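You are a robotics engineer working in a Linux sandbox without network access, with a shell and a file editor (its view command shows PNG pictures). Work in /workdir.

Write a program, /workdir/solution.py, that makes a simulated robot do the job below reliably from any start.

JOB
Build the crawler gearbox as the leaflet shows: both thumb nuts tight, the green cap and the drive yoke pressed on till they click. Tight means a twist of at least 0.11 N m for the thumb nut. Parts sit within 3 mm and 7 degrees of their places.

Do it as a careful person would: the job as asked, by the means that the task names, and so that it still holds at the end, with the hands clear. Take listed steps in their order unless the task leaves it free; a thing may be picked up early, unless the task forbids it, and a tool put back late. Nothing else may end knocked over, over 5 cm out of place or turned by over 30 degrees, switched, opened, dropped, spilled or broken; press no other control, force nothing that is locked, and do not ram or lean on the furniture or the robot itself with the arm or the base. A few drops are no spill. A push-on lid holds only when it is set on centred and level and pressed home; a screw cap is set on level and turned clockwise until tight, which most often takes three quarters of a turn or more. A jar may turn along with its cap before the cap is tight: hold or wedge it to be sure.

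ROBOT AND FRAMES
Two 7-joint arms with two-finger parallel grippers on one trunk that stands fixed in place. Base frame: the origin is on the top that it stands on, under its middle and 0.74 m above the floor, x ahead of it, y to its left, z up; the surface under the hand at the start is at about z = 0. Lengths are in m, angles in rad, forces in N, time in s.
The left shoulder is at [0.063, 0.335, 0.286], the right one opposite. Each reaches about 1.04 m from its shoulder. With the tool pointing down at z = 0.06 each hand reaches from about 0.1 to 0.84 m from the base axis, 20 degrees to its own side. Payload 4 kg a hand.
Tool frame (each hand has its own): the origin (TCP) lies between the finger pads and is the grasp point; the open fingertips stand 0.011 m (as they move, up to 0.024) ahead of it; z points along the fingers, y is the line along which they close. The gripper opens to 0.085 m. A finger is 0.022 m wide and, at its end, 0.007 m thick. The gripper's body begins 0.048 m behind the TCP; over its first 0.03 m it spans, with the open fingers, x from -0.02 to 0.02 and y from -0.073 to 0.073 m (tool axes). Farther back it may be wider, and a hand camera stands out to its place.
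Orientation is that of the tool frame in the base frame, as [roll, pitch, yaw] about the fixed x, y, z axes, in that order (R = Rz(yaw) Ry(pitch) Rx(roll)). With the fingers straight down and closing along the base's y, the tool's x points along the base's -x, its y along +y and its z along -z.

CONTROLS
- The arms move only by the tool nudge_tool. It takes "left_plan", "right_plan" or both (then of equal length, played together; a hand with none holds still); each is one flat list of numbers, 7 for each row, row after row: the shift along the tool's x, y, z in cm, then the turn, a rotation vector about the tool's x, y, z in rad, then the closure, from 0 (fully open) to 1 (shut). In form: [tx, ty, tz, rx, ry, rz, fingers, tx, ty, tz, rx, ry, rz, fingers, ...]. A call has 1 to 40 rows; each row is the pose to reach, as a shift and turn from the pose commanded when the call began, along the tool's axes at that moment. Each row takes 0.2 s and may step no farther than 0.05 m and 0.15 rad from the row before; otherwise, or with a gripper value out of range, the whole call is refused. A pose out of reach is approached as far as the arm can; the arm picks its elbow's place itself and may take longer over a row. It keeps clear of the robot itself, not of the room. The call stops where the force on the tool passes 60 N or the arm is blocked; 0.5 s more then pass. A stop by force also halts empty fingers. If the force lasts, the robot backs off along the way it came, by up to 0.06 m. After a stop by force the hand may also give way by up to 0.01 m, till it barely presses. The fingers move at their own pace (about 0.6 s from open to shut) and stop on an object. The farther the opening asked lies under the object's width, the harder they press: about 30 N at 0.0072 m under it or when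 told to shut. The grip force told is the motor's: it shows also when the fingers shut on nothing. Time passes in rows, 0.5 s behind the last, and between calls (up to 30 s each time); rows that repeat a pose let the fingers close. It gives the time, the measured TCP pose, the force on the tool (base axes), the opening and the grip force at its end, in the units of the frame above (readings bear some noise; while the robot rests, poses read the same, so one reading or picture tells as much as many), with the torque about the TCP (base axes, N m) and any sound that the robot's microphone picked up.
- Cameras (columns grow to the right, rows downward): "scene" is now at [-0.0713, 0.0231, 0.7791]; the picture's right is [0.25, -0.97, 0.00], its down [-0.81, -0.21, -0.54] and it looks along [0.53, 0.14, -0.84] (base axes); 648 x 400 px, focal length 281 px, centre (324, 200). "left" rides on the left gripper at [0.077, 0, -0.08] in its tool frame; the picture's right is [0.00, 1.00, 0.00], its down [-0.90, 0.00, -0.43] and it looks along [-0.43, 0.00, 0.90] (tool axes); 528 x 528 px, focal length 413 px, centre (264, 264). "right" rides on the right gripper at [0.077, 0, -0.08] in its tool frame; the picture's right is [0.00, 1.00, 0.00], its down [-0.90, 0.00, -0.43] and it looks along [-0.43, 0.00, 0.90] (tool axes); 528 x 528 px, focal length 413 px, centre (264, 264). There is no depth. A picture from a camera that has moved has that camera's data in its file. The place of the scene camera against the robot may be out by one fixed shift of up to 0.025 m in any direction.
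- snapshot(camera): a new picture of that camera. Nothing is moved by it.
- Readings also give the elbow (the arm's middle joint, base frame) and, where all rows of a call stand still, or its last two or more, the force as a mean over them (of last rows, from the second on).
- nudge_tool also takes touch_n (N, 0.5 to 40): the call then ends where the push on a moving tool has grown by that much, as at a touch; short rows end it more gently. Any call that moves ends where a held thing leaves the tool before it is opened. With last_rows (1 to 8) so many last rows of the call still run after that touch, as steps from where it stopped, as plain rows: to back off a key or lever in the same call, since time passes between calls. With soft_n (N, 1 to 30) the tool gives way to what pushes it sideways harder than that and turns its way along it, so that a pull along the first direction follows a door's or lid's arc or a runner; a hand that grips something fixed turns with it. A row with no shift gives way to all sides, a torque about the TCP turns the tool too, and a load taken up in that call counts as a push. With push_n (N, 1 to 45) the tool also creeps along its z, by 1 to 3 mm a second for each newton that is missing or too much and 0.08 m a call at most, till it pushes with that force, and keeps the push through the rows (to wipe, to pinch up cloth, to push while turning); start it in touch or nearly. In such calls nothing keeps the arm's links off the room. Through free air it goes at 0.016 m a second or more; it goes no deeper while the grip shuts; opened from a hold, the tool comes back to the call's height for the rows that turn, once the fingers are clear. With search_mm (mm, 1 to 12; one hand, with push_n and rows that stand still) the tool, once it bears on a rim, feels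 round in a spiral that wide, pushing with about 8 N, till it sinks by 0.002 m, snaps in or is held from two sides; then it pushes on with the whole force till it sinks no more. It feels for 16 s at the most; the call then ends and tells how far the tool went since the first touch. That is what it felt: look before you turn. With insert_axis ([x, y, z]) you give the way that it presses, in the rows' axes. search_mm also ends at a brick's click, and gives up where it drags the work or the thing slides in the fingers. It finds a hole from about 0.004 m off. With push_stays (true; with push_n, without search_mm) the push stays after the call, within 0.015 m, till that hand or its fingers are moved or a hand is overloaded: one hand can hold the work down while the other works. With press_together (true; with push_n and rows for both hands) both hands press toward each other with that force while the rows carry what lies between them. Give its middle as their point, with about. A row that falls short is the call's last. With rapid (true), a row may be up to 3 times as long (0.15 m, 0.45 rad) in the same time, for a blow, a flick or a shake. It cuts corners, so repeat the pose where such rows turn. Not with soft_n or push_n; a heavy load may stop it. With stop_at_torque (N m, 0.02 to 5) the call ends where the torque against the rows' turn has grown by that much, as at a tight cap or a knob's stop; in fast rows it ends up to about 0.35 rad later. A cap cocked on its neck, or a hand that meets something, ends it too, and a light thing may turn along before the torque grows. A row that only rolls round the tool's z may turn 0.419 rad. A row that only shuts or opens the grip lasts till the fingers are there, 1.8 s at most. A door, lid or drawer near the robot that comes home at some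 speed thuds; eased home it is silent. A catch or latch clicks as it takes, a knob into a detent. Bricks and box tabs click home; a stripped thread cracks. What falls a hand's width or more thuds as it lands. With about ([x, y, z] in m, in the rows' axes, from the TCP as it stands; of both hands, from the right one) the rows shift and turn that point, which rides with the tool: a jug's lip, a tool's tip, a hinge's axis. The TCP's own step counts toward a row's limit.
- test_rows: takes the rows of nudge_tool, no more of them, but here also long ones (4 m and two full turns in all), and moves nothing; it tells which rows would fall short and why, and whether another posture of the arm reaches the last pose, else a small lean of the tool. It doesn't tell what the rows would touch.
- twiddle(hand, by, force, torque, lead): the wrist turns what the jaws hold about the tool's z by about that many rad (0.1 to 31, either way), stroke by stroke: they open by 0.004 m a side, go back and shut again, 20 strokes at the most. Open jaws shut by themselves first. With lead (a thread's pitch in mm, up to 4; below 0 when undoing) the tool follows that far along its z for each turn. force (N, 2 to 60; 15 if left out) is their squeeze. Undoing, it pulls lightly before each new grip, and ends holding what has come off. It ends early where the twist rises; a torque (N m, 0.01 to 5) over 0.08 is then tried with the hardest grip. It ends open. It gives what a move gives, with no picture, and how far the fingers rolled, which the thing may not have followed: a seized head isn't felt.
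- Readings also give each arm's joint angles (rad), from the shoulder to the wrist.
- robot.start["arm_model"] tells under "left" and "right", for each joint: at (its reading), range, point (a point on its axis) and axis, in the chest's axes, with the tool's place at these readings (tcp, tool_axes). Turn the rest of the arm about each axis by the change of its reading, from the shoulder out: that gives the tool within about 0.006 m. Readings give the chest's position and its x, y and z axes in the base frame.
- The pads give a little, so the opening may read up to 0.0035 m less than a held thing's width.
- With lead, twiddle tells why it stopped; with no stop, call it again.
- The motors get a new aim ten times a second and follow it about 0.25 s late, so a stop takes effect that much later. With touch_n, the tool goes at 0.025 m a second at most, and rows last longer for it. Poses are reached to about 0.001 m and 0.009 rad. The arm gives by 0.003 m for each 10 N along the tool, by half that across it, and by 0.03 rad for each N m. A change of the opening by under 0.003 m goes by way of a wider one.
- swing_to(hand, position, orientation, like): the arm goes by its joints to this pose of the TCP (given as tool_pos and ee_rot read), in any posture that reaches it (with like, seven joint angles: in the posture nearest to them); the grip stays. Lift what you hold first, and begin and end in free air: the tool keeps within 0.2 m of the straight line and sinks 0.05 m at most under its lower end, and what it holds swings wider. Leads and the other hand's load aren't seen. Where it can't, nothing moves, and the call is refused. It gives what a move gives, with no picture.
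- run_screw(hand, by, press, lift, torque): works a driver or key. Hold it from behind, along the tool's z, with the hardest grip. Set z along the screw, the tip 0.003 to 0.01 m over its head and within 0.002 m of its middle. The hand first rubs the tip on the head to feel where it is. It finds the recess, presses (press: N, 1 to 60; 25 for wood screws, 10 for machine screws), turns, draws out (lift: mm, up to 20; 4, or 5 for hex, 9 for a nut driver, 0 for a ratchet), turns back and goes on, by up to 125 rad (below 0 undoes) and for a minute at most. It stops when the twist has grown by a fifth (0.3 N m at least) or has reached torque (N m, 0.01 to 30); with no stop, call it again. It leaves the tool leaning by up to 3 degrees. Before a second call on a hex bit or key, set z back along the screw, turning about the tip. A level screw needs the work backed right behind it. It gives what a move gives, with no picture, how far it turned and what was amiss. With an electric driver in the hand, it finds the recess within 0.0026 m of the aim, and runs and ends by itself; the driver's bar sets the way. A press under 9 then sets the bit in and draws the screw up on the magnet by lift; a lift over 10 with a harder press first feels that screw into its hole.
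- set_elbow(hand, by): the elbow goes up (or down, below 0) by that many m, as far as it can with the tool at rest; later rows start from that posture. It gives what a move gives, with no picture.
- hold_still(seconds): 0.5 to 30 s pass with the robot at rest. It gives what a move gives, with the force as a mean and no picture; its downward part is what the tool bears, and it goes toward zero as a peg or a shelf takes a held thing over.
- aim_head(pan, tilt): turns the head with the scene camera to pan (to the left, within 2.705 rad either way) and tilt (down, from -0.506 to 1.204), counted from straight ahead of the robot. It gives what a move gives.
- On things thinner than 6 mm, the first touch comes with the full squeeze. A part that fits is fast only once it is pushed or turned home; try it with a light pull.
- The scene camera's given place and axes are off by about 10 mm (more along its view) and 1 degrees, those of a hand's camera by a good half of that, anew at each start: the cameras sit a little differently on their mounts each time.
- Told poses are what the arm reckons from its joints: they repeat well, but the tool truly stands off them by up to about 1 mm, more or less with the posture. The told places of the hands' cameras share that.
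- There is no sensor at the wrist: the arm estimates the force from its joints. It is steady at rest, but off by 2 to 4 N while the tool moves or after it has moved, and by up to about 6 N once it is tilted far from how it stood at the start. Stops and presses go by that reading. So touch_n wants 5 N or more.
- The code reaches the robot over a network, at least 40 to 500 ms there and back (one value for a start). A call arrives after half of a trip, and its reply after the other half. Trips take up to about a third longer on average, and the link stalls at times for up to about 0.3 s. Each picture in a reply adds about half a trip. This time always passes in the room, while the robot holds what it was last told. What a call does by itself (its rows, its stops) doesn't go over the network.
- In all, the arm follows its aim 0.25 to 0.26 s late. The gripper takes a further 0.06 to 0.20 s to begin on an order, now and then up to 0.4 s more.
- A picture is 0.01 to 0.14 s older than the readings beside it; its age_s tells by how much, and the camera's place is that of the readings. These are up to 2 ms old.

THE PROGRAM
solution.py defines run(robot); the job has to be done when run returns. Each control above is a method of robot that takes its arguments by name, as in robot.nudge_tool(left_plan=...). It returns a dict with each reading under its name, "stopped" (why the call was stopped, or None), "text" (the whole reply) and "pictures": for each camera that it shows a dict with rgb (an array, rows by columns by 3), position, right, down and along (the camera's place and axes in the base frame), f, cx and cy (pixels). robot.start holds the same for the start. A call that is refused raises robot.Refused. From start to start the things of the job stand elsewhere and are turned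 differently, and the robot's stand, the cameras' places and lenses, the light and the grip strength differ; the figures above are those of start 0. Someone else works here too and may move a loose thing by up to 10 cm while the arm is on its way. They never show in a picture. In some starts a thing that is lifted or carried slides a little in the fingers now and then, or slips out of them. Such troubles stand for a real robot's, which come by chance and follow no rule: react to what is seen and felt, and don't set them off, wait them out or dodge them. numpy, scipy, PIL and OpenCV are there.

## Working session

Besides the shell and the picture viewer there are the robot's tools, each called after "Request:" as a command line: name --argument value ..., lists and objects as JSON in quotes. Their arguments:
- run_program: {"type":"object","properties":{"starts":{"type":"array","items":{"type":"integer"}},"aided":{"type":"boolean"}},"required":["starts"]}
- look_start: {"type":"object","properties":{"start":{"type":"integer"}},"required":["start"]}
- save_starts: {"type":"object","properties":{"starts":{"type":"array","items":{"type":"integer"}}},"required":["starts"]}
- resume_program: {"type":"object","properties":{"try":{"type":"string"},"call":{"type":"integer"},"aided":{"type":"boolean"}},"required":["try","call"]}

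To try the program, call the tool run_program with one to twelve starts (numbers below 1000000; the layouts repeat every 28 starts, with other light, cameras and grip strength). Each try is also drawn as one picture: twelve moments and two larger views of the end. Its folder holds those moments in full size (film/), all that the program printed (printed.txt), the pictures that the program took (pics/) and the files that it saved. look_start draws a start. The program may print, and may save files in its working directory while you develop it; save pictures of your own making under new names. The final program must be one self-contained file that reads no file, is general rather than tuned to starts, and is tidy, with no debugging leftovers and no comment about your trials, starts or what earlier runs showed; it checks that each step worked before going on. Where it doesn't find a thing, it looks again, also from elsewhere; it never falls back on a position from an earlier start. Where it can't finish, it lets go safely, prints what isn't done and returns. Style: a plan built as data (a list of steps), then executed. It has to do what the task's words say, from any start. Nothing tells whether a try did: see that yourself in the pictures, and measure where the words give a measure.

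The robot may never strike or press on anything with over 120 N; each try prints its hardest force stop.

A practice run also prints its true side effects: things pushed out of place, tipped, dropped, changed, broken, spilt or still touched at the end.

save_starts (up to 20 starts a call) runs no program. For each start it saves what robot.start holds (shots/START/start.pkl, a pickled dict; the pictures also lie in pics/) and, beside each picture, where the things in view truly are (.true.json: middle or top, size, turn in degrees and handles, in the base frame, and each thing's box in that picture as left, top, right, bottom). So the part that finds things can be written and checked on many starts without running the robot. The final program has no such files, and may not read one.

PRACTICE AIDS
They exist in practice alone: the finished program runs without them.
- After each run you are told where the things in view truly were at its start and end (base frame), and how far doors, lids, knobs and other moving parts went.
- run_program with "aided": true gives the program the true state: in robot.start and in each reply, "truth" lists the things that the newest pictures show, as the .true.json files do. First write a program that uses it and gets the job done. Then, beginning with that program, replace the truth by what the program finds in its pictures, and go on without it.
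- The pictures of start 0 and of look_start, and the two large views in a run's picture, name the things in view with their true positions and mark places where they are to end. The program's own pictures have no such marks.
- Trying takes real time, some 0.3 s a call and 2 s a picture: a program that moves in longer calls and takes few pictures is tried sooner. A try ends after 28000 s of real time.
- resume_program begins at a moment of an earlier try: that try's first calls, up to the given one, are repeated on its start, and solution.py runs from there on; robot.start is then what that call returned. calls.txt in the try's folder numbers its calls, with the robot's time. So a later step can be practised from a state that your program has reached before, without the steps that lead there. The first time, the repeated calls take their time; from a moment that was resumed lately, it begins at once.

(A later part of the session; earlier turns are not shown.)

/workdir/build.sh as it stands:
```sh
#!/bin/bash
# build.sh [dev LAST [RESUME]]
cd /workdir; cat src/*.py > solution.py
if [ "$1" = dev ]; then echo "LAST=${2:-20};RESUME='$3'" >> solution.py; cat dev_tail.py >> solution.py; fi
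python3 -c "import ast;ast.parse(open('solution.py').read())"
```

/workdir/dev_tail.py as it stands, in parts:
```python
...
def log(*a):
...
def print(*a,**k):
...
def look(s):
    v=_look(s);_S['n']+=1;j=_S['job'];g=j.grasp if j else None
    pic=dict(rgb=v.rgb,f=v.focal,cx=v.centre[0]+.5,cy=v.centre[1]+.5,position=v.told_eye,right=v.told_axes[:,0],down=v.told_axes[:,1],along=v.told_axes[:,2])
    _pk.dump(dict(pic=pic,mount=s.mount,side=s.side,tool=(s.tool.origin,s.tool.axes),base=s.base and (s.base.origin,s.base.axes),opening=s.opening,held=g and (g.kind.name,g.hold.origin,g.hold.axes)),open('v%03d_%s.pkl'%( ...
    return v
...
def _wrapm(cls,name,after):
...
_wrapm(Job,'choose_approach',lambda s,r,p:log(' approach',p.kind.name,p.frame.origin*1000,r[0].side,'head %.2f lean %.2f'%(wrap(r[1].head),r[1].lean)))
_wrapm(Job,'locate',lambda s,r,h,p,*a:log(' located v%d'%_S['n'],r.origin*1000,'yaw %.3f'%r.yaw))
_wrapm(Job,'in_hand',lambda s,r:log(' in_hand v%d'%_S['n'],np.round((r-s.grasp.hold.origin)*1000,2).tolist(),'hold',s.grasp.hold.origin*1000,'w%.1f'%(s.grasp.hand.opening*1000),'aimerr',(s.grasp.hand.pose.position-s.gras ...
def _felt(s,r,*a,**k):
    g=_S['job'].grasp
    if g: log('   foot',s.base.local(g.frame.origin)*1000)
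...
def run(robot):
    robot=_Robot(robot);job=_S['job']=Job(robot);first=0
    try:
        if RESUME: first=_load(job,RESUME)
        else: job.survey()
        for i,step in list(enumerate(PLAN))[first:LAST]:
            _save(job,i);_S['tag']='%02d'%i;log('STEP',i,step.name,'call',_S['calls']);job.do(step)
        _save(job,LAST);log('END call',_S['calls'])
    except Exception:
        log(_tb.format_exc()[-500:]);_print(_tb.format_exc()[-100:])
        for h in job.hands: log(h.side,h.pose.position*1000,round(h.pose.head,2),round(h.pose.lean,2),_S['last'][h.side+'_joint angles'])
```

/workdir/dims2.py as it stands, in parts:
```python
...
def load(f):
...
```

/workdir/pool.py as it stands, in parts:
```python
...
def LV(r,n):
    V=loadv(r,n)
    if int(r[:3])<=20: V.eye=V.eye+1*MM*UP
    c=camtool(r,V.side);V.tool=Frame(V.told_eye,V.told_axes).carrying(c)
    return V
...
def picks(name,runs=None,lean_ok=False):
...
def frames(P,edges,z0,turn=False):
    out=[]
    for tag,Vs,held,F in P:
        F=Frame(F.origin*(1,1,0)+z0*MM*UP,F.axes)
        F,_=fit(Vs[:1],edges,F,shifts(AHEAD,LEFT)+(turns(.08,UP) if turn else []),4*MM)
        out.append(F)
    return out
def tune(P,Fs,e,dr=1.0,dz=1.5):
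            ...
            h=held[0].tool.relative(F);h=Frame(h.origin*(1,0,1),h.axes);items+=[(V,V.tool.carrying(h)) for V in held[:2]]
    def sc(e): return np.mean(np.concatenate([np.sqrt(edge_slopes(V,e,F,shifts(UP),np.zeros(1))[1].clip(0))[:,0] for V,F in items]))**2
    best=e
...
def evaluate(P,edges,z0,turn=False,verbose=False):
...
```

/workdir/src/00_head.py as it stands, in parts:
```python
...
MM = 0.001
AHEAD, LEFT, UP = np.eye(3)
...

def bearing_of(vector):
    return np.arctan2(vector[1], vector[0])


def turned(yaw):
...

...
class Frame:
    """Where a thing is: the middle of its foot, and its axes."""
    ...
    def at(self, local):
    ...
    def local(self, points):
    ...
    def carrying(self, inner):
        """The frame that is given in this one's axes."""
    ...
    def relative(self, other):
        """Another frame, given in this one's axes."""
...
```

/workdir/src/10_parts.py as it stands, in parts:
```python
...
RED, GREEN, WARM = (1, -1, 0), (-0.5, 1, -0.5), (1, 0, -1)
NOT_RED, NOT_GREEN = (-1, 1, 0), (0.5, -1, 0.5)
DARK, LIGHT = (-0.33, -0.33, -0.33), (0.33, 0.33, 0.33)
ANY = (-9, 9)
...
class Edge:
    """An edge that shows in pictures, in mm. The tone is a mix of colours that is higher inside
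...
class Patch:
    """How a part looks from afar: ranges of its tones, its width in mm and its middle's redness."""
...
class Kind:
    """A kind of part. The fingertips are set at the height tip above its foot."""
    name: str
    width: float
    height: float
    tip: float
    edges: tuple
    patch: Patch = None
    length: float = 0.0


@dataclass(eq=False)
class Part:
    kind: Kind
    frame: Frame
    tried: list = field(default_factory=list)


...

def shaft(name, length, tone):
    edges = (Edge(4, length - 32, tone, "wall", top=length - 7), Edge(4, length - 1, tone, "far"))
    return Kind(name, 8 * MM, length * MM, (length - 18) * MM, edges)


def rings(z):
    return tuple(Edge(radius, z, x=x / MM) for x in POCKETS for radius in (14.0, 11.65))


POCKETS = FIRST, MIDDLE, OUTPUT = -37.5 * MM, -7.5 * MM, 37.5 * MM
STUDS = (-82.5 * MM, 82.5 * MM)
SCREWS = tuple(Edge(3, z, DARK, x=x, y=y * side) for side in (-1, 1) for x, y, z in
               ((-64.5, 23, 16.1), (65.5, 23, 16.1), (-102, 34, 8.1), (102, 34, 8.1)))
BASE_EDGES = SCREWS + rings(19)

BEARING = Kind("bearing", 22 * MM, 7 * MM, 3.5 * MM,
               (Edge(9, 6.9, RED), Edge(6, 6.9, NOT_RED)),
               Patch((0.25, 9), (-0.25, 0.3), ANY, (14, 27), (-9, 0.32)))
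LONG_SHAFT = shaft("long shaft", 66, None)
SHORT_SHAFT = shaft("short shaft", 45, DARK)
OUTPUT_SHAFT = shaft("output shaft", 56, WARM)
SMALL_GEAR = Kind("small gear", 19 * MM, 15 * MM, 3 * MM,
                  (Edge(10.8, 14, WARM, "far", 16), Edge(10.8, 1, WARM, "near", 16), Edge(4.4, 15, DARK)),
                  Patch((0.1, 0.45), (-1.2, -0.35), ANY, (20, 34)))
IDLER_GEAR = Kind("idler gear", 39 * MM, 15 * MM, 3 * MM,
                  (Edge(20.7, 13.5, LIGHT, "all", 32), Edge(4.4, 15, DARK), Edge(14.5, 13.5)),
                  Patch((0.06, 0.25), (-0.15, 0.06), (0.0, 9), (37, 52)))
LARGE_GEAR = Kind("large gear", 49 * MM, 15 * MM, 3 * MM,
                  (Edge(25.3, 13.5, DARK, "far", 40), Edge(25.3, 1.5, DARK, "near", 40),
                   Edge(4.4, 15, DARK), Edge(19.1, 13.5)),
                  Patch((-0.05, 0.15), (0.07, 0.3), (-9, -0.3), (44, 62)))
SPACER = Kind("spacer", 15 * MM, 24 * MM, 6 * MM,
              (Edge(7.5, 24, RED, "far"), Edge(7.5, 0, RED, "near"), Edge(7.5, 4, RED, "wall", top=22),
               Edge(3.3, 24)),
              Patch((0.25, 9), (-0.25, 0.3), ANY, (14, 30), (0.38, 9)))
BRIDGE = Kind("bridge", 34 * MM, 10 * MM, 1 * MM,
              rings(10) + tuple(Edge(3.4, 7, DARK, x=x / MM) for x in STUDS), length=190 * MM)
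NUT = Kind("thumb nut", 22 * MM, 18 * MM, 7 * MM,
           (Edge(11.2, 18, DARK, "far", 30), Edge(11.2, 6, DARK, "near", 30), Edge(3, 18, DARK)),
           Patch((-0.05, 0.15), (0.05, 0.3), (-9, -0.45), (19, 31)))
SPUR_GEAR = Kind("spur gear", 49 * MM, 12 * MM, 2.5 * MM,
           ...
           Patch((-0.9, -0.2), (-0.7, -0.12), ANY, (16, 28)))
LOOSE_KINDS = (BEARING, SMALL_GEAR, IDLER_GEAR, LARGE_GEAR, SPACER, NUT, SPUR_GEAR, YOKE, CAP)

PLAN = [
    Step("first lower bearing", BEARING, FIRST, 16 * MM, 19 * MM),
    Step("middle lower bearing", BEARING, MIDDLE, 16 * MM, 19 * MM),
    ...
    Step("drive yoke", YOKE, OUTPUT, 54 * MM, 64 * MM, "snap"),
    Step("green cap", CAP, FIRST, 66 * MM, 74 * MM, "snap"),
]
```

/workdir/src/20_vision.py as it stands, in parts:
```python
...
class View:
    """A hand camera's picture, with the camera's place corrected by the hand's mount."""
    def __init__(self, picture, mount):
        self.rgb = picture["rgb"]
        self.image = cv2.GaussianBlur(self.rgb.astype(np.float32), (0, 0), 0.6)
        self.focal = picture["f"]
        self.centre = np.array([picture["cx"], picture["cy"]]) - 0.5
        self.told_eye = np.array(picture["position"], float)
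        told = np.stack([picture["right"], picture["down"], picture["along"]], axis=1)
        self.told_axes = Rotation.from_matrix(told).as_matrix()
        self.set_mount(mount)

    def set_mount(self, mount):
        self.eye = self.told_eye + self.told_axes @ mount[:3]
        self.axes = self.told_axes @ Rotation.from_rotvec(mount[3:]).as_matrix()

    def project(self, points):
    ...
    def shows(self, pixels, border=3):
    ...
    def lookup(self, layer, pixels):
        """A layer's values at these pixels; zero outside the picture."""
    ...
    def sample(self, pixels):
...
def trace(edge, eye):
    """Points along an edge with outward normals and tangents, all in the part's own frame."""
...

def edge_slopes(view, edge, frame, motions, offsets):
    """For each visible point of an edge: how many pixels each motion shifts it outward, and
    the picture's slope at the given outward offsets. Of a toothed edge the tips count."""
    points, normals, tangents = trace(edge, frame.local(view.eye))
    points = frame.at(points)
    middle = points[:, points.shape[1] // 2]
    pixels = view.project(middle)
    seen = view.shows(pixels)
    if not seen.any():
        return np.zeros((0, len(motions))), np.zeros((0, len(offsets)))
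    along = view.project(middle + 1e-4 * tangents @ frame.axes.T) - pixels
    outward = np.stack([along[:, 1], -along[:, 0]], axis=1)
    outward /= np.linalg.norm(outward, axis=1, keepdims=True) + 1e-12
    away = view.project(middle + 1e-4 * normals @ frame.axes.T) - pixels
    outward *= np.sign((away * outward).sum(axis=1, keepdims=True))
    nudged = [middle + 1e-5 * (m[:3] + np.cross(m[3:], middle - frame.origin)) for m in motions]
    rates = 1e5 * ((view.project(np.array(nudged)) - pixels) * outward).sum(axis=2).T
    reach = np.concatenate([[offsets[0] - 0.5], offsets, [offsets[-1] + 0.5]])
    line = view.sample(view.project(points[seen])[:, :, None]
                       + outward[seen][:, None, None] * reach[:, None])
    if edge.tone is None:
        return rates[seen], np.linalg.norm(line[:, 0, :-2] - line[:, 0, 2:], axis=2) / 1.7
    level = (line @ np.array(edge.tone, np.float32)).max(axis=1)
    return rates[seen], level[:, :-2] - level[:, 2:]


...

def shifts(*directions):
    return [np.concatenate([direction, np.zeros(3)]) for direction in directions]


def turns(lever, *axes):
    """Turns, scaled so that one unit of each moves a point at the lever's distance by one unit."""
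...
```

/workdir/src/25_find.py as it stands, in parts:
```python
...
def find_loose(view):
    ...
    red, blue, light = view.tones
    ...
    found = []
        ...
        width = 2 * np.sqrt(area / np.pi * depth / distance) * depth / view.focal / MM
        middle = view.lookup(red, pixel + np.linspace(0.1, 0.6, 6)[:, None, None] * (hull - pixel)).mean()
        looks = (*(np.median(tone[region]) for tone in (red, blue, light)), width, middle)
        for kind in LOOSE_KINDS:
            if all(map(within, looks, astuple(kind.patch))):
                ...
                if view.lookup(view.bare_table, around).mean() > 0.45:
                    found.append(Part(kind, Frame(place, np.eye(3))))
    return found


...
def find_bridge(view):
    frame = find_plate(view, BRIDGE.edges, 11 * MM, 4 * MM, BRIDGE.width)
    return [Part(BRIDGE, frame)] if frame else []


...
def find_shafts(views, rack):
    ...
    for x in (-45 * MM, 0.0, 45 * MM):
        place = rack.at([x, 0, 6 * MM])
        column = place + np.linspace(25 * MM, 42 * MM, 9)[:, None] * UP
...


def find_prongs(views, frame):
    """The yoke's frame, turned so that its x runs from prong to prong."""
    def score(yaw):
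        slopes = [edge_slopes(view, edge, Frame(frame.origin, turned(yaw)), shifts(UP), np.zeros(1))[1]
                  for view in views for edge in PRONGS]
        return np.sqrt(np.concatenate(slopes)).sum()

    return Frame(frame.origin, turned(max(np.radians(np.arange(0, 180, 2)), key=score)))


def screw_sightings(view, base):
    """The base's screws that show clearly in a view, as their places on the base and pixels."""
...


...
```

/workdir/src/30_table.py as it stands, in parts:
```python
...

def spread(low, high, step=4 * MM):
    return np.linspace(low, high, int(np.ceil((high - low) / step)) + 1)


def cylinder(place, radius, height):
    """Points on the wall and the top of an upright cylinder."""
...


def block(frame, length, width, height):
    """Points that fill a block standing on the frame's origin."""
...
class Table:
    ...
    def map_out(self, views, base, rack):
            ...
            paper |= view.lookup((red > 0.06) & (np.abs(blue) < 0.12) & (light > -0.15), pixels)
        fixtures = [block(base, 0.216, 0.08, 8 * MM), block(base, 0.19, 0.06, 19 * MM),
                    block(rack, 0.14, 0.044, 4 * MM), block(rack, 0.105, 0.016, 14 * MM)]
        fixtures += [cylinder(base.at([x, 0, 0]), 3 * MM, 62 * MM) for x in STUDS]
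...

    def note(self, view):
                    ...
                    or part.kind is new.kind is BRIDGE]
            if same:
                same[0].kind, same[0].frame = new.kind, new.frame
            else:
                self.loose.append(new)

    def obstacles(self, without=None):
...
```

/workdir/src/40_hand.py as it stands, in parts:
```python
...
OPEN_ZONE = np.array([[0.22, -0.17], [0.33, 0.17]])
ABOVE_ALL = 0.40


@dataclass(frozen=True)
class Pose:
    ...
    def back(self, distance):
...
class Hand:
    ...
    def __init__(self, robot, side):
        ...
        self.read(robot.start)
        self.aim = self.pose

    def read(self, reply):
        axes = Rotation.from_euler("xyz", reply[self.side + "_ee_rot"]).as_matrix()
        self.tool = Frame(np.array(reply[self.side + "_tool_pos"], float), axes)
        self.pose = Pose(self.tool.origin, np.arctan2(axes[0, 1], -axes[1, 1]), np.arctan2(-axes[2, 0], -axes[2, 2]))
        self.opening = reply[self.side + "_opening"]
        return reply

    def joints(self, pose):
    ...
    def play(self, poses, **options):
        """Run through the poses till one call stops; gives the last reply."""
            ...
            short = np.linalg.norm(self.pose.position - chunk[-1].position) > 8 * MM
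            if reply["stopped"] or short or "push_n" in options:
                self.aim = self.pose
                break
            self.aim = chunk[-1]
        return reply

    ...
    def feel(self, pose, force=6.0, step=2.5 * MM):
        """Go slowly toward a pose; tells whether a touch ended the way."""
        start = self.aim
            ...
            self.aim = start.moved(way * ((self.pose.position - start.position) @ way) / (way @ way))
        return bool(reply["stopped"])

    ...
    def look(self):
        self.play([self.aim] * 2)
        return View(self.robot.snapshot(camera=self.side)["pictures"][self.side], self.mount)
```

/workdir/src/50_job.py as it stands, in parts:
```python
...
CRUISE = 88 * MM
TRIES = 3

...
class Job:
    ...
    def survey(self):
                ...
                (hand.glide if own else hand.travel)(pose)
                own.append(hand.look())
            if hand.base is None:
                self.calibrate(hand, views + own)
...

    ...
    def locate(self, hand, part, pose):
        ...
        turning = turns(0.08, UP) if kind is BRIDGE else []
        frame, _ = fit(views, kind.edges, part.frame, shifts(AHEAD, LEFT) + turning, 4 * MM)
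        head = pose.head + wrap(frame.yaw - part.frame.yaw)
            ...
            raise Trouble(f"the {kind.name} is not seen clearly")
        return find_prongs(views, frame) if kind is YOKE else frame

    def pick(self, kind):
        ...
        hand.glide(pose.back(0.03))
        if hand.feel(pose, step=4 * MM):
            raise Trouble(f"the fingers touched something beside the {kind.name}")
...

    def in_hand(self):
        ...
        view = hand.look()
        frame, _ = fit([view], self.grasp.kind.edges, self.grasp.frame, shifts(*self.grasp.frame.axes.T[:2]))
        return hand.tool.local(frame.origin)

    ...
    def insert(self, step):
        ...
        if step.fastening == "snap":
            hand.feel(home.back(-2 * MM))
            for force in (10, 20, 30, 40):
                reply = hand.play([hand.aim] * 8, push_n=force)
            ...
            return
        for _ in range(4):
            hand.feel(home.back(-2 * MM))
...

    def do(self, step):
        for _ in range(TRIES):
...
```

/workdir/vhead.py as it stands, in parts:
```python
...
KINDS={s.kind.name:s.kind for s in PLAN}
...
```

```bash
cd /workdir; python3 - <<'E'
import re
def sub(f,a,b,cnt=1):
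    s=open(f).read();assert a in s,(f,a);open(f,'w').write(s.replace(a,b,cnt))
def between(f,a,b,new):
    s=open(f).read();i=s.index(a);j=s.index(b,i) if b else len(s);open(f,'w').write(s[:i]+new+s[j:])
P='src/10_parts.py'
between(P,'def shaft(','LOOSE_KINDS','''def shaft(name, length, tone):
    edges = (Edge(3, length), Edge(4, length - 1, tone, "far"), Edge(3.8, 12, tone, "wall", top=length - 2))
    return Kind(name, 8 * MM, length * MM, (length - 18) * MM, edges, rest=6 * MM,
                marks=(Edge(4, 1, tone, "near"),))


def rings(z):
    return tuple(Edge(radius, z, x=x / MM) for x in POCKETS for radius in (14.0, 11.65))


POCKETS = FIRST, MIDDLE, OUTPUT = -37.5 * MM, -7.5 * MM, 37.5 * MM
STUDS = (-82.5 * MM, 82.5 * MM)
SCREWS = tuple(Edge(3, z, DARK, x=x, y=y * side) for side in (-1, 1) for x, y, z in
               ((-64.5, 23, 17.1), (65.5, 23, 17.1), (-102, 34, 9.1), (102, 34, 9.1)))
BASE_EDGES = SCREWS + rings(20)
PRONGS = tuple(edge for x in (-7, -4.7, 4.7, 7) for edge in (
    Edge(2.5, 25.3, arc="line", x=x), Edge(0, 16, arc="wall", top=22, x=x, y=-4.5),
    Edge(0, 16, arc="wall", top=22, x=x, y=4.5)))

BEARING = Kind("bearing", 22 * MM, 7 * MM, 3.5 * MM,
               (Edge(9, 7, RED), Edge(6.2, 7, NOT_RED)),
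               Patch((0.25, 9), (-0.25, 0.3), ANY, (14, 27), (-9, 0.75)))
LONG_SHAFT = shaft("long shaft", 66, None)
SHORT_SHAFT = shaft("short shaft", 45, DARK)
OUTPUT_SHAFT = shaft("output shaft", 56, WARM)
SMALL_GEAR = Kind("small gear", 20 * MM, 15 * MM, 3 * MM,
                  (Edge(4.8, 14.6, DARK), Edge(7.2, 14.5, LIGHT, "near"),
                   Edge(11.1, 13.6, WARM, "far", 16), Edge(11.1, 1, WARM, "near", 16)),
                  Patch((0.1, 0.45), (-1.2, -0.35), ANY, (20, 34)))
IDLER_GEAR = Kind("idler gear", 39 * MM, 15 * MM, 3 * MM,
                  (Edge(4.3, 14.5, DARK), Edge(8.75, 14.6, LIGHT, "near"), Edge(14.85, 13.8, DARK, "far"),
                   Edge(21.3, 13.8, LIGHT, "all", 32)),
                  Patch((0.06, 0.25), (-0.15, 0.06), (0.0, 9), (37, 52)))
LARGE_GEAR = Kind("large gear", 49 * MM, 15 * MM, 3 * MM,
                  (Edge(4.5, 14.7, DARK), Edge(8.7, 14.7, LIGHT, "near"), Edge(19.4, 14.3, None, "far"),
                   Edge(25.8, 14.3, DARK, "far", 40), Edge(25.9, 1.3, DARK, "near", 40)),
                  Patch((-0.05, 0.15), (0.07, 0.3), (-9, -0.3), (44, 62)))
SPACER = Kind("spacer", 15 * MM, 24 * MM, 6 * MM,
              (Edge(3.6, 24), Edge(7.8, 24, RED, "far"), Edge(7.8, 4, RED, "wall", top=22),
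               Edge(7.6, 0, RED, "near")),
              Patch((0.25, 9), (-0.25, 0.3), ANY, (14, 30), (0.75, 9)))
BRIDGE = Kind("bridge", 34 * MM, 10 * MM, 1 * MM,
              rings(9.7) + tuple(Edge(3.4, 6, DARK, x=x / MM) for x in STUDS), length=190 * MM, rest=11 * MM)
NUT = Kind("thumb nut", 24 * MM, 17 * MM, 7 * MM,
           (Edge(3.25, 17.2, DARK), Edge(11.85, 17.2, DARK, "far", 30), Edge(11.8, 7, DARK, "near", 30)),
           Patch((-0.05, 0.15), (0.05, 0.3), (-9, -0.45), (19, 31)))
SPUR_GEAR = Kind("spur gear", 49 * MM, 12 * MM, 2.5 * MM,
                 (Edge(4.1, 11.3, DARK), Edge(8.5, 11.3, LIGHT, "near"), Edge(19.9, 10.5, DARK, "far"),
                  Edge(25.5, 10.5, WARM, "far", 62), Edge(25.4, 1, WARM, "near", 62)),
                 Patch((0.4, 9), (-1.2, -0.25), ANY, (45, 62)))
YOKE = Kind("drive yoke", 17 * MM, 25 * MM, 3 * MM,
            (Edge(8.5, 14.3, NOT_GREEN), Edge(8.5, 14.3), Edge(8.2, 0.9, None, "near")),
            Patch((0.03, 0.18), (0.02, 0.18), (-0.45, 9), (12, 26)), marks=PRONGS)
CAP = Kind("green cap", 18 * MM, 15 * MM, 4 * MM,
           (Edge(8.9, 14, GREEN, "far"), Edge(8.9, 0, GREEN, "near"), Edge(8.9, 2, GREEN, "wall", top=12)),
           Patch((-0.9, -0.2), (-0.7, -0.12), ANY, (16, 28)))
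''')
sub(P,'''    length: float = 0.0
''','''    length: float = 0.0
    rest: float = 0.0
    marks: tuple = ()
''')
sub(P,'''    tried: list''','''    clarity: float = 0.0
    tried: list''')
s=open(P).read()
s=s.replace('16 * MM, 19 * MM','16 * MM, 20 * MM').replace('47 * MM','46 * MM').replace('54 * MM','53 * MM').replace('66 * MM, 74','65 * MM, 74')
open(P,'w').write(s)
V='src/20_vision.py'
between(V,'def edge_slopes','def shifts','''def sight(view, edge, frame):
    """The points of an edge that lie in a view, and the outward direction in the picture at each."""
    points, normals, tangents = trace(edge, frame.local(view.eye))
    points = frame.at(points)
    middle = points[:, points.shape[1] // 2]
    pixels = view.project(middle)
    along = view.project(middle + 1e-4 * tangents @ frame.axes.T) - pixels
    outward = np.stack([along[:, 1], -along[:, 0]], axis=1)
    outward /= np.linalg.norm(outward, axis=1, keepdims=True) + 1e-12
    away = view.project(middle + 1e-4 * normals @ frame.axes.T) - pixels
    outward *= np.sign((away * outward).sum(axis=1, keepdims=True))
    seen = view.shows(pixels)
    return points[seen], outward[seen]


def slopes_at(view, edge, pixels, outward):
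    """The picture's slope across an edge, for each of its points and each of the places tried.
    Of a toothed edge the tips count."""
    inner, outer = (view.sample(pixels + side * outward[:, None, None]) for side in (-0.5, 0.5))
    if edge.tone is None:
        return np.linalg.norm(inner[:, 0] - outer[:, 0], axis=-1) / 1.7
    return (inner @ np.float32(edge.tone)).max(axis=1) - (outer @ np.float32(edge.tone)).max(axis=1)


def sightings_of(views, edges, frame):
    found = [(view, edge, *sight(view, edge, frame)) for view in views for edge in edges]
    return [item for item in found if len(item[2])]


def votes(views, edges, frame, moves):
    """How well the edges meet those in the views, for each of these shifts of their frame."""
    total = np.zeros(len(moves))
    for view, edge, points, outward in sightings_of(views, edges, frame):
        slopes = slopes_at(view, edge, view.project(points[:, :, None] + moves), outward)
        total += np.sqrt(np.clip(slopes, 0, 40)).sum(axis=0)
    return total


def fit(views, edges, frame, motions, span=3 * MM):
    """Move a shape by the given motions till its edges lie on those in the views. The first
    two motions are searched over the span. Gives its frame and the share of edge points met."""
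    motions = np.array(motions, float)
    if span:
        pixel = min(np.linalg.norm(view.eye - frame.origin) / view.focal for view in views)
        searched = motions[:2, :3]
        moves = np.array(list(itertools.product(spread(-span, span, pixel), repeat=len(searched)))) @ searched
        frame = Frame(frame.origin + moves[votes(views, edges, frame, moves).argmax()], frame.axes)

    share = 0.0
    for reach, scale in ((3, 1.5), (2.5, 1.0), (2, 0.6), (2, 0.4), (2, 0.4)):
        offsets, rates, slopes = np.arange(-reach, reach + 0.1, 0.5), [], []
        for view, edge, points, outward in sightings_of(views, edges, frame):
            middle = points[:, points.shape[1] // 2]
            nudged = [middle + 1e-5 * (m[:3] + np.cross(m[3:], middle - frame.origin)) for m in motions]
            rates += list(1e5 * ((view.project(np.array(nudged)) - view.project(middle)) * outward).sum(axis=2).T)
            pixels = view.project(points)[:, :, None] + outward[:, None, None] * offsets[:, None]
            slopes += list(slopes_at(view, edge, pixels, outward))
        if len(rates) < 8:
            return frame, 0.0
        rates, slopes = np.array(rates), np.array(slopes)
        rows, peak = np.arange(len(slopes)), slopes[:, 1:-1].argmax(axis=1) + 1
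        before, top, after = (slopes[rows, peak + i] for i in (-1, 0, 1))
        real = (top >= before) & (top >= after) & (top > 2.0)
        misses = offsets[peak] + 0.25 * (before - after) / np.minimum(before - 2 * top + after, -1e-6)
        misses = np.where(real, misses, 0.0)
        weights = real * np.clip(top / 8, 0, 1) / (1 + (misses / scale) ** 2)
        normal = rates.T @ (rates * weights[:, None]) + np.eye(len(motions)) / (2 * MM) ** 2
        twist = np.linalg.solve(normal, rates.T @ (weights * misses)) @ motions
        frame = Frame(frame.origin + twist[:3], Rotation.from_rotvec(twist[3:]).as_matrix() @ frame.axes)
        share = np.mean(real & (np.abs(misses) < 0.9))
    return frame, share


''')
T='src/30_table.py'
between(T,'def spread','def cylinder','')
sub('src/00_head.py','def bearing_of','''def spread(low, high, step=4 * MM):
    return np.linspace(low, high, int(np.ceil((high - low) / step)) + 1)


def bearing_of''')
sub(T,'0.06, 19 * MM','0.06, 20 * MM');sub(T,'block(rack, 0.14, 0.044, 4 * MM), block(rack, 0.105, 0.016, 14 * MM)','block(rack, 0.14, 0.044, 6 * MM), block(rack, 0.106, 0.016, 18 * MM)')
sub(T,'''            if same:
                same[0].kind, same[0].frame = new.kind, new.frame
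            else:
                self.loose.append(new)
''','''            if not same:
                self.loose.append(new)
            elif new.clarity > 0.8 * same[0].clarity or new.kind is same[0].kind:
                same[0].kind, same[0].frame = new.kind, new.frame
                same[0].clarity = max(same[0].clarity, new.clarity)
''')
F='src/25_find.py'
sub(F,'''        middle = view.lookup(red, pixel + np.linspace(0.1, 0.6, 6)[:, None, None] * (hull - pixel)).mean()
        looks = (*(np.median(tone[region]) for tone in (red, blue, light)), width, middle)
''','''        redness = view.lookup(red, pixel + np.linspace(0.1, 0.8, 8)[:, None, None] * (hull - pixel)).mean(axis=1)
        middle = redness[:6].mean() / max(redness[5:].mean(), 0.2)
        looks = (*(np.median(tone[region]) for tone in (red, blue, light)), width, middle)
''')
sub(F,'found.append(Part(kind, Frame(place, np.eye(3))))','found.append(Part(kind, Frame(place, np.eye(3)), clarity=(sight[2] / distance) ** 2 / distance))')
s=open(F).read();s=re.sub(r'\bsight\b','ray',s);open(F,'w').write(s)
between(F,'def find_prongs','def screw_sightings','''def find_prongs(views, frame):
    """The yoke's frame, turned so that its x runs from prong to prong."""
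    ways = [Frame(frame.origin, turned(yaw)) for yaw in np.radians(np.arange(0, 180, 3))]
    frame = max(ways, key=lambda way: votes(views, PRONGS, way, np.zeros((1, 3)))[0])
    return fit(views, YOKE.edges + PRONGS, frame, shifts(AHEAD, LEFT, UP) + turns(8 * MM, UP), 0)[0]


''')
sub(F,'BRIDGE.edges, 11 * MM','BRIDGE.edges, BRIDGE.rest');sub(F,'rack.at([x, 0, 6 * MM])','rack.at([x, 0, LONG_SHAFT.rest])')
H='src/40_hand.py'
sub(H,'''        self.aim = self.pose

    def read''','''        self.aim = self.pose
        self.tool_in_camera = View(robot.start["pictures"][side], self.mount).told.relative(self.tool)

    def read''')
sub(H,'''        self.opening = reply[self.side + "_opening"]
''','''        self.opening = reply[self.side + "_opening"]
        self.push = max(0.0, -axes[:, 2] @ reply[self.side + "_wrist_force"])
''')
sub(H,'''            if reply["stopped"] or short or "push_n" in options:
                self.aim = self.pose
                break
''','''            if reply["stopped"] or short or "push_n" in options:
                self.aim = self.pose.back(-GIVE * self.push if "push_n" in options else 0.0)
                break
''')
sub(H,'ABOVE_ALL = 0.40\n','ABOVE_ALL = 0.40\nGIVE = 0.3 * MM\n')
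sub(H,'''        return View(self.robot.snapshot(camera=self.side)["pictures"][self.side], self.mount)
''','''        view = View(self.robot.snapshot(camera=self.side)["pictures"][self.side], self.mount)
        self.tool = view.told.carrying(self.tool_in_camera)
        return view
''')
sub(H,'''        """Go slowly toward a pose; tells whether a touch ended the way."""''','''        """Go slowly toward a pose, till a touch ends the way."""''')
sub(H,'return bool(reply["stopped"])','return reply')
sub(V,'''        self.told_eye = np.array(picture["position"], float)
        told = np.stack([picture["right"], picture["down"], picture["along"]], axis=1)
        self.told_axes = Rotation.from_matrix(told).as_matrix()
''','''        axes = np.stack([picture["right"], picture["down"], picture["along"]], axis=1)
        self.told = Frame(np.array(picture["position"], float), Rotation.from_matrix(axes).as_matrix())
''')
sub(V,'''        self.eye = self.told_eye + self.told_axes @ mount[:3]
        self.axes = self.told_axes @ Rotation''','''        self.eye = self.told.at(mount[:3])
        self.axes = self.told.axes @ Rotation''')
J='src/50_job.py'
sub(J,'if hand.feel(pose, step=4 * MM):','if hand.feel(pose, step=4 * MM)["stopped"]:')
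sub(J,'shifts(AHEAD, LEFT) + turning, 4 * MM)','shifts(AHEAD, LEFT) + turning, 8 * MM)')
sub(J,'''        return find_prongs(views, frame) if kind is YOKE else frame
''','''        frame = find_prongs(views, frame) if kind is YOKE else frame
        self.raw = frame
        return Frame(np.append(frame.origin[:2], part.frame.origin[2]), frame.axes)
''')
sub(J,'''        frame, _ = fit([view], self.grasp.kind.edges, self.grasp.frame, shifts(*self.grasp.frame.axes.T[:2]))
''','''        kind = self.grasp.kind
        frame, self.share = fit([view], kind.edges + kind.marks, self.grasp.frame, shifts(*self.grasp.frame.axes.T[:2]))
''')
between(J,'''            hand.feel(home.back(-2 * MM))
            for force''','''        for _ in range(4)''','''            reply = hand.feel(home.back(-2 * MM))
            for force in (10, 15, 22, 30):
                if "heard" in reply["text"]:
                    break
                reply = hand.play([hand.aim] * 8, push_n=force)
            return
''')
sub(J,'''        hand.look()
        self.table.built''','''        self.check(step, hand)
        self.table.built''')
sub(J,'    def do(self','''    def check(self, step, hand):
        seat = Frame(hand.base.at([step.x, 0, step.seat]), hand.base.axes)
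        frame, share = fit([hand.look()], step.kind.edges + step.kind.marks, seat, shifts(UP), 6 * MM)
        return (frame.origin - seat.origin)[2], share

    def do(self''')
sub(J,'TRIES = 3','TRIES = 4')
D='dev_tail.py'
s=open(D).read()
s=s.replace('position=v.told_eye,right=v.told_axes[:,0],down=v.told_axes[:,1],along=v.told_axes[:,2]','position=v.told.origin,right=v.told.axes[:,0],down=v.told.axes[:,1],along=v.told.axes[:,2]')
s=s.replace("r.origin*1000,'yaw %.3f'%r.yaw","s.raw.origin*1000,'yaw %.3f'%r.yaw").replace("'aimerr',(s.grasp.hand.pose.position-s.grasp.hand.aim.position)*1000)","'share %.2f'%s.share)")
s=s.replace("def _felt","_wrapm(Job,'check',lambda s,r,*a:log(' check v%d dz %.1f share %.2f'%(_S['n'],r[0]*1000,r[1])))\ndef _felt")
s=s.replace("_S['calls']);job.do(step)","""_S['calls'])
            try: job.do(step)
            except Trouble as e:
                log('FAILED',e);_S['bad']=_S.get('bad',0)+1
                if _S['bad']>=1: raise""")
open(D,'w').write(s)
s=open('pool.py').read().replace('Frame(V.told_eye,V.told_axes)','V.told').replace("edge_slopes(V,e,F,shifts(UP),np.zeros(1))[1].clip(0))[:,0]","slope0(V,e,F))")
s+='''
def slope0(V,e,F):
    p,o=sight(V,e,F)
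    return slopes_at(V,e,V.project(p)[:,:,None],o)[:,0].clip(0) if len(p) else np.zeros(0)
'''
open('pool.py','w').write(s)
E
cat > t8.py <<'E'
from pool import *
import time
for n,k in KINDS.items():
    P=picks(n)[:14]
    if P: t=time.time();print(n,evaluate(P,k.edges+(k.marks if k is YOKE else ()),k.rest/MM,k in(YOKE,BRIDGE)),'%.1fs'%(time.time()-t))
E
sed -i 's/else \[\]),4\*MM)/else []),8*MM)/' pool.py; python3 t8.py
```

```text
bearing z -0.12±0.32 max 0.5 share 0.99 min 0.93| hand bias [ 0.05 -0.01] sd [0.27 0.16] drift sd [0.2  0.02] max 1.0 share 0.99 min 0.96 0.6s
long shaft z 0.06±0.21 max 0.3 share 0.72 min 0.62| hand bias [-0.05 -0.08] sd [0.28 0.3 ] drift sd [0.07 0.08] max 0.2 share 0.74 min 0.59 0.3s
short shaft z 0.12±0.24 max 0.4 share 0.67 min 0.62| hand bias [-0.09 -0.01] sd [0.61 0.4 ] drift sd [1.11 0.64] max 2.7 share 0.60 min 0.42 0.3s
output shaft z 0.07±0.25 max 0.5 share 0.72 min 0.63| hand bias [-0.03 -0.02] sd [0.24 0.35] drift sd [0.06 0.05] max 0.1 share 0.65 min 0.51 0.3s
small gear z 0.14±0.40 max 0.6 share 0.84 min 0.74| hand bias [0.04 0.  ] sd [0.14 0.17] drift sd [0.11 0.04] max 0.2 share 0.58 min 0.41 0.5s
idler gear z -0.04±0.20 max 0.3 share 0.91 min 0.83| hand bias [-0.    0.01] sd [0.16 0.27] drift sd [0.03 0.07] max 0.2 share 0.70 min 0.57 0.7s
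large gear z 0.26±0.34 max 0.7 share 0.57 min 0.49| hand bias [-0.04 -0.04] sd [0.44 0.17] drift sd [0.05 0.1 ] max 0.2 share 0.60 min 0.53 0.9s
spacer z 0.25±0.49 max 1.0 share 0.80 min 0.72| hand bias [-0.19 -0.15] sd [0.3  0.32] drift sd [0.06 0.22] max 0.7 share 0.48 min 0.41 0.7s
bridge z 0.16±0.15 max 0.3 share 0.71 min 0.64| hand bias [-0.12 -0.01] sd [0.21 0.19] drift sd [0.1  0.28] max 0.4 share 0.44 min 0.23 0.8s
thumb nut z 0.08±0.11 max 0.2 share 0.97 min 0.95| hand bias [ 0.11 -0.24] sd [0.24 0.13] drift sd [0.03 0.01] max 0.0 share 0.96 min 0.91 0.4s
spur gear z 0.11±0.38 max 0.5 share 0.88 min 0.86| hand bias [-0.16 -0.14] sd [0.28 0.06] drift sd [0.06 0.03] max 0.1 share 0.76 min 0.67 0.4s
drive yoke z -0.53±0.35 max 0.9 share 0.64 min 0.51| hand bias [ 0.27 -0.16] sd [0.24 0.22] drift sd [0.07 0.42] max 0.8 share 0.52 min 0.40 0.4s
```

```bash
cd /workdir; ./build.sh dev 20 && python3 - <<'E'
from vhead import *
import pickle
d=pickle.load(open('/workdir/shots/1/start.pkl','rb'))
class R: start=d
j=Job(R);print(j.hands[0].tool_in_camera.origin,j.hands[1].push)
E
```

```text
[-0.    0.03  0.11] 0.0
```

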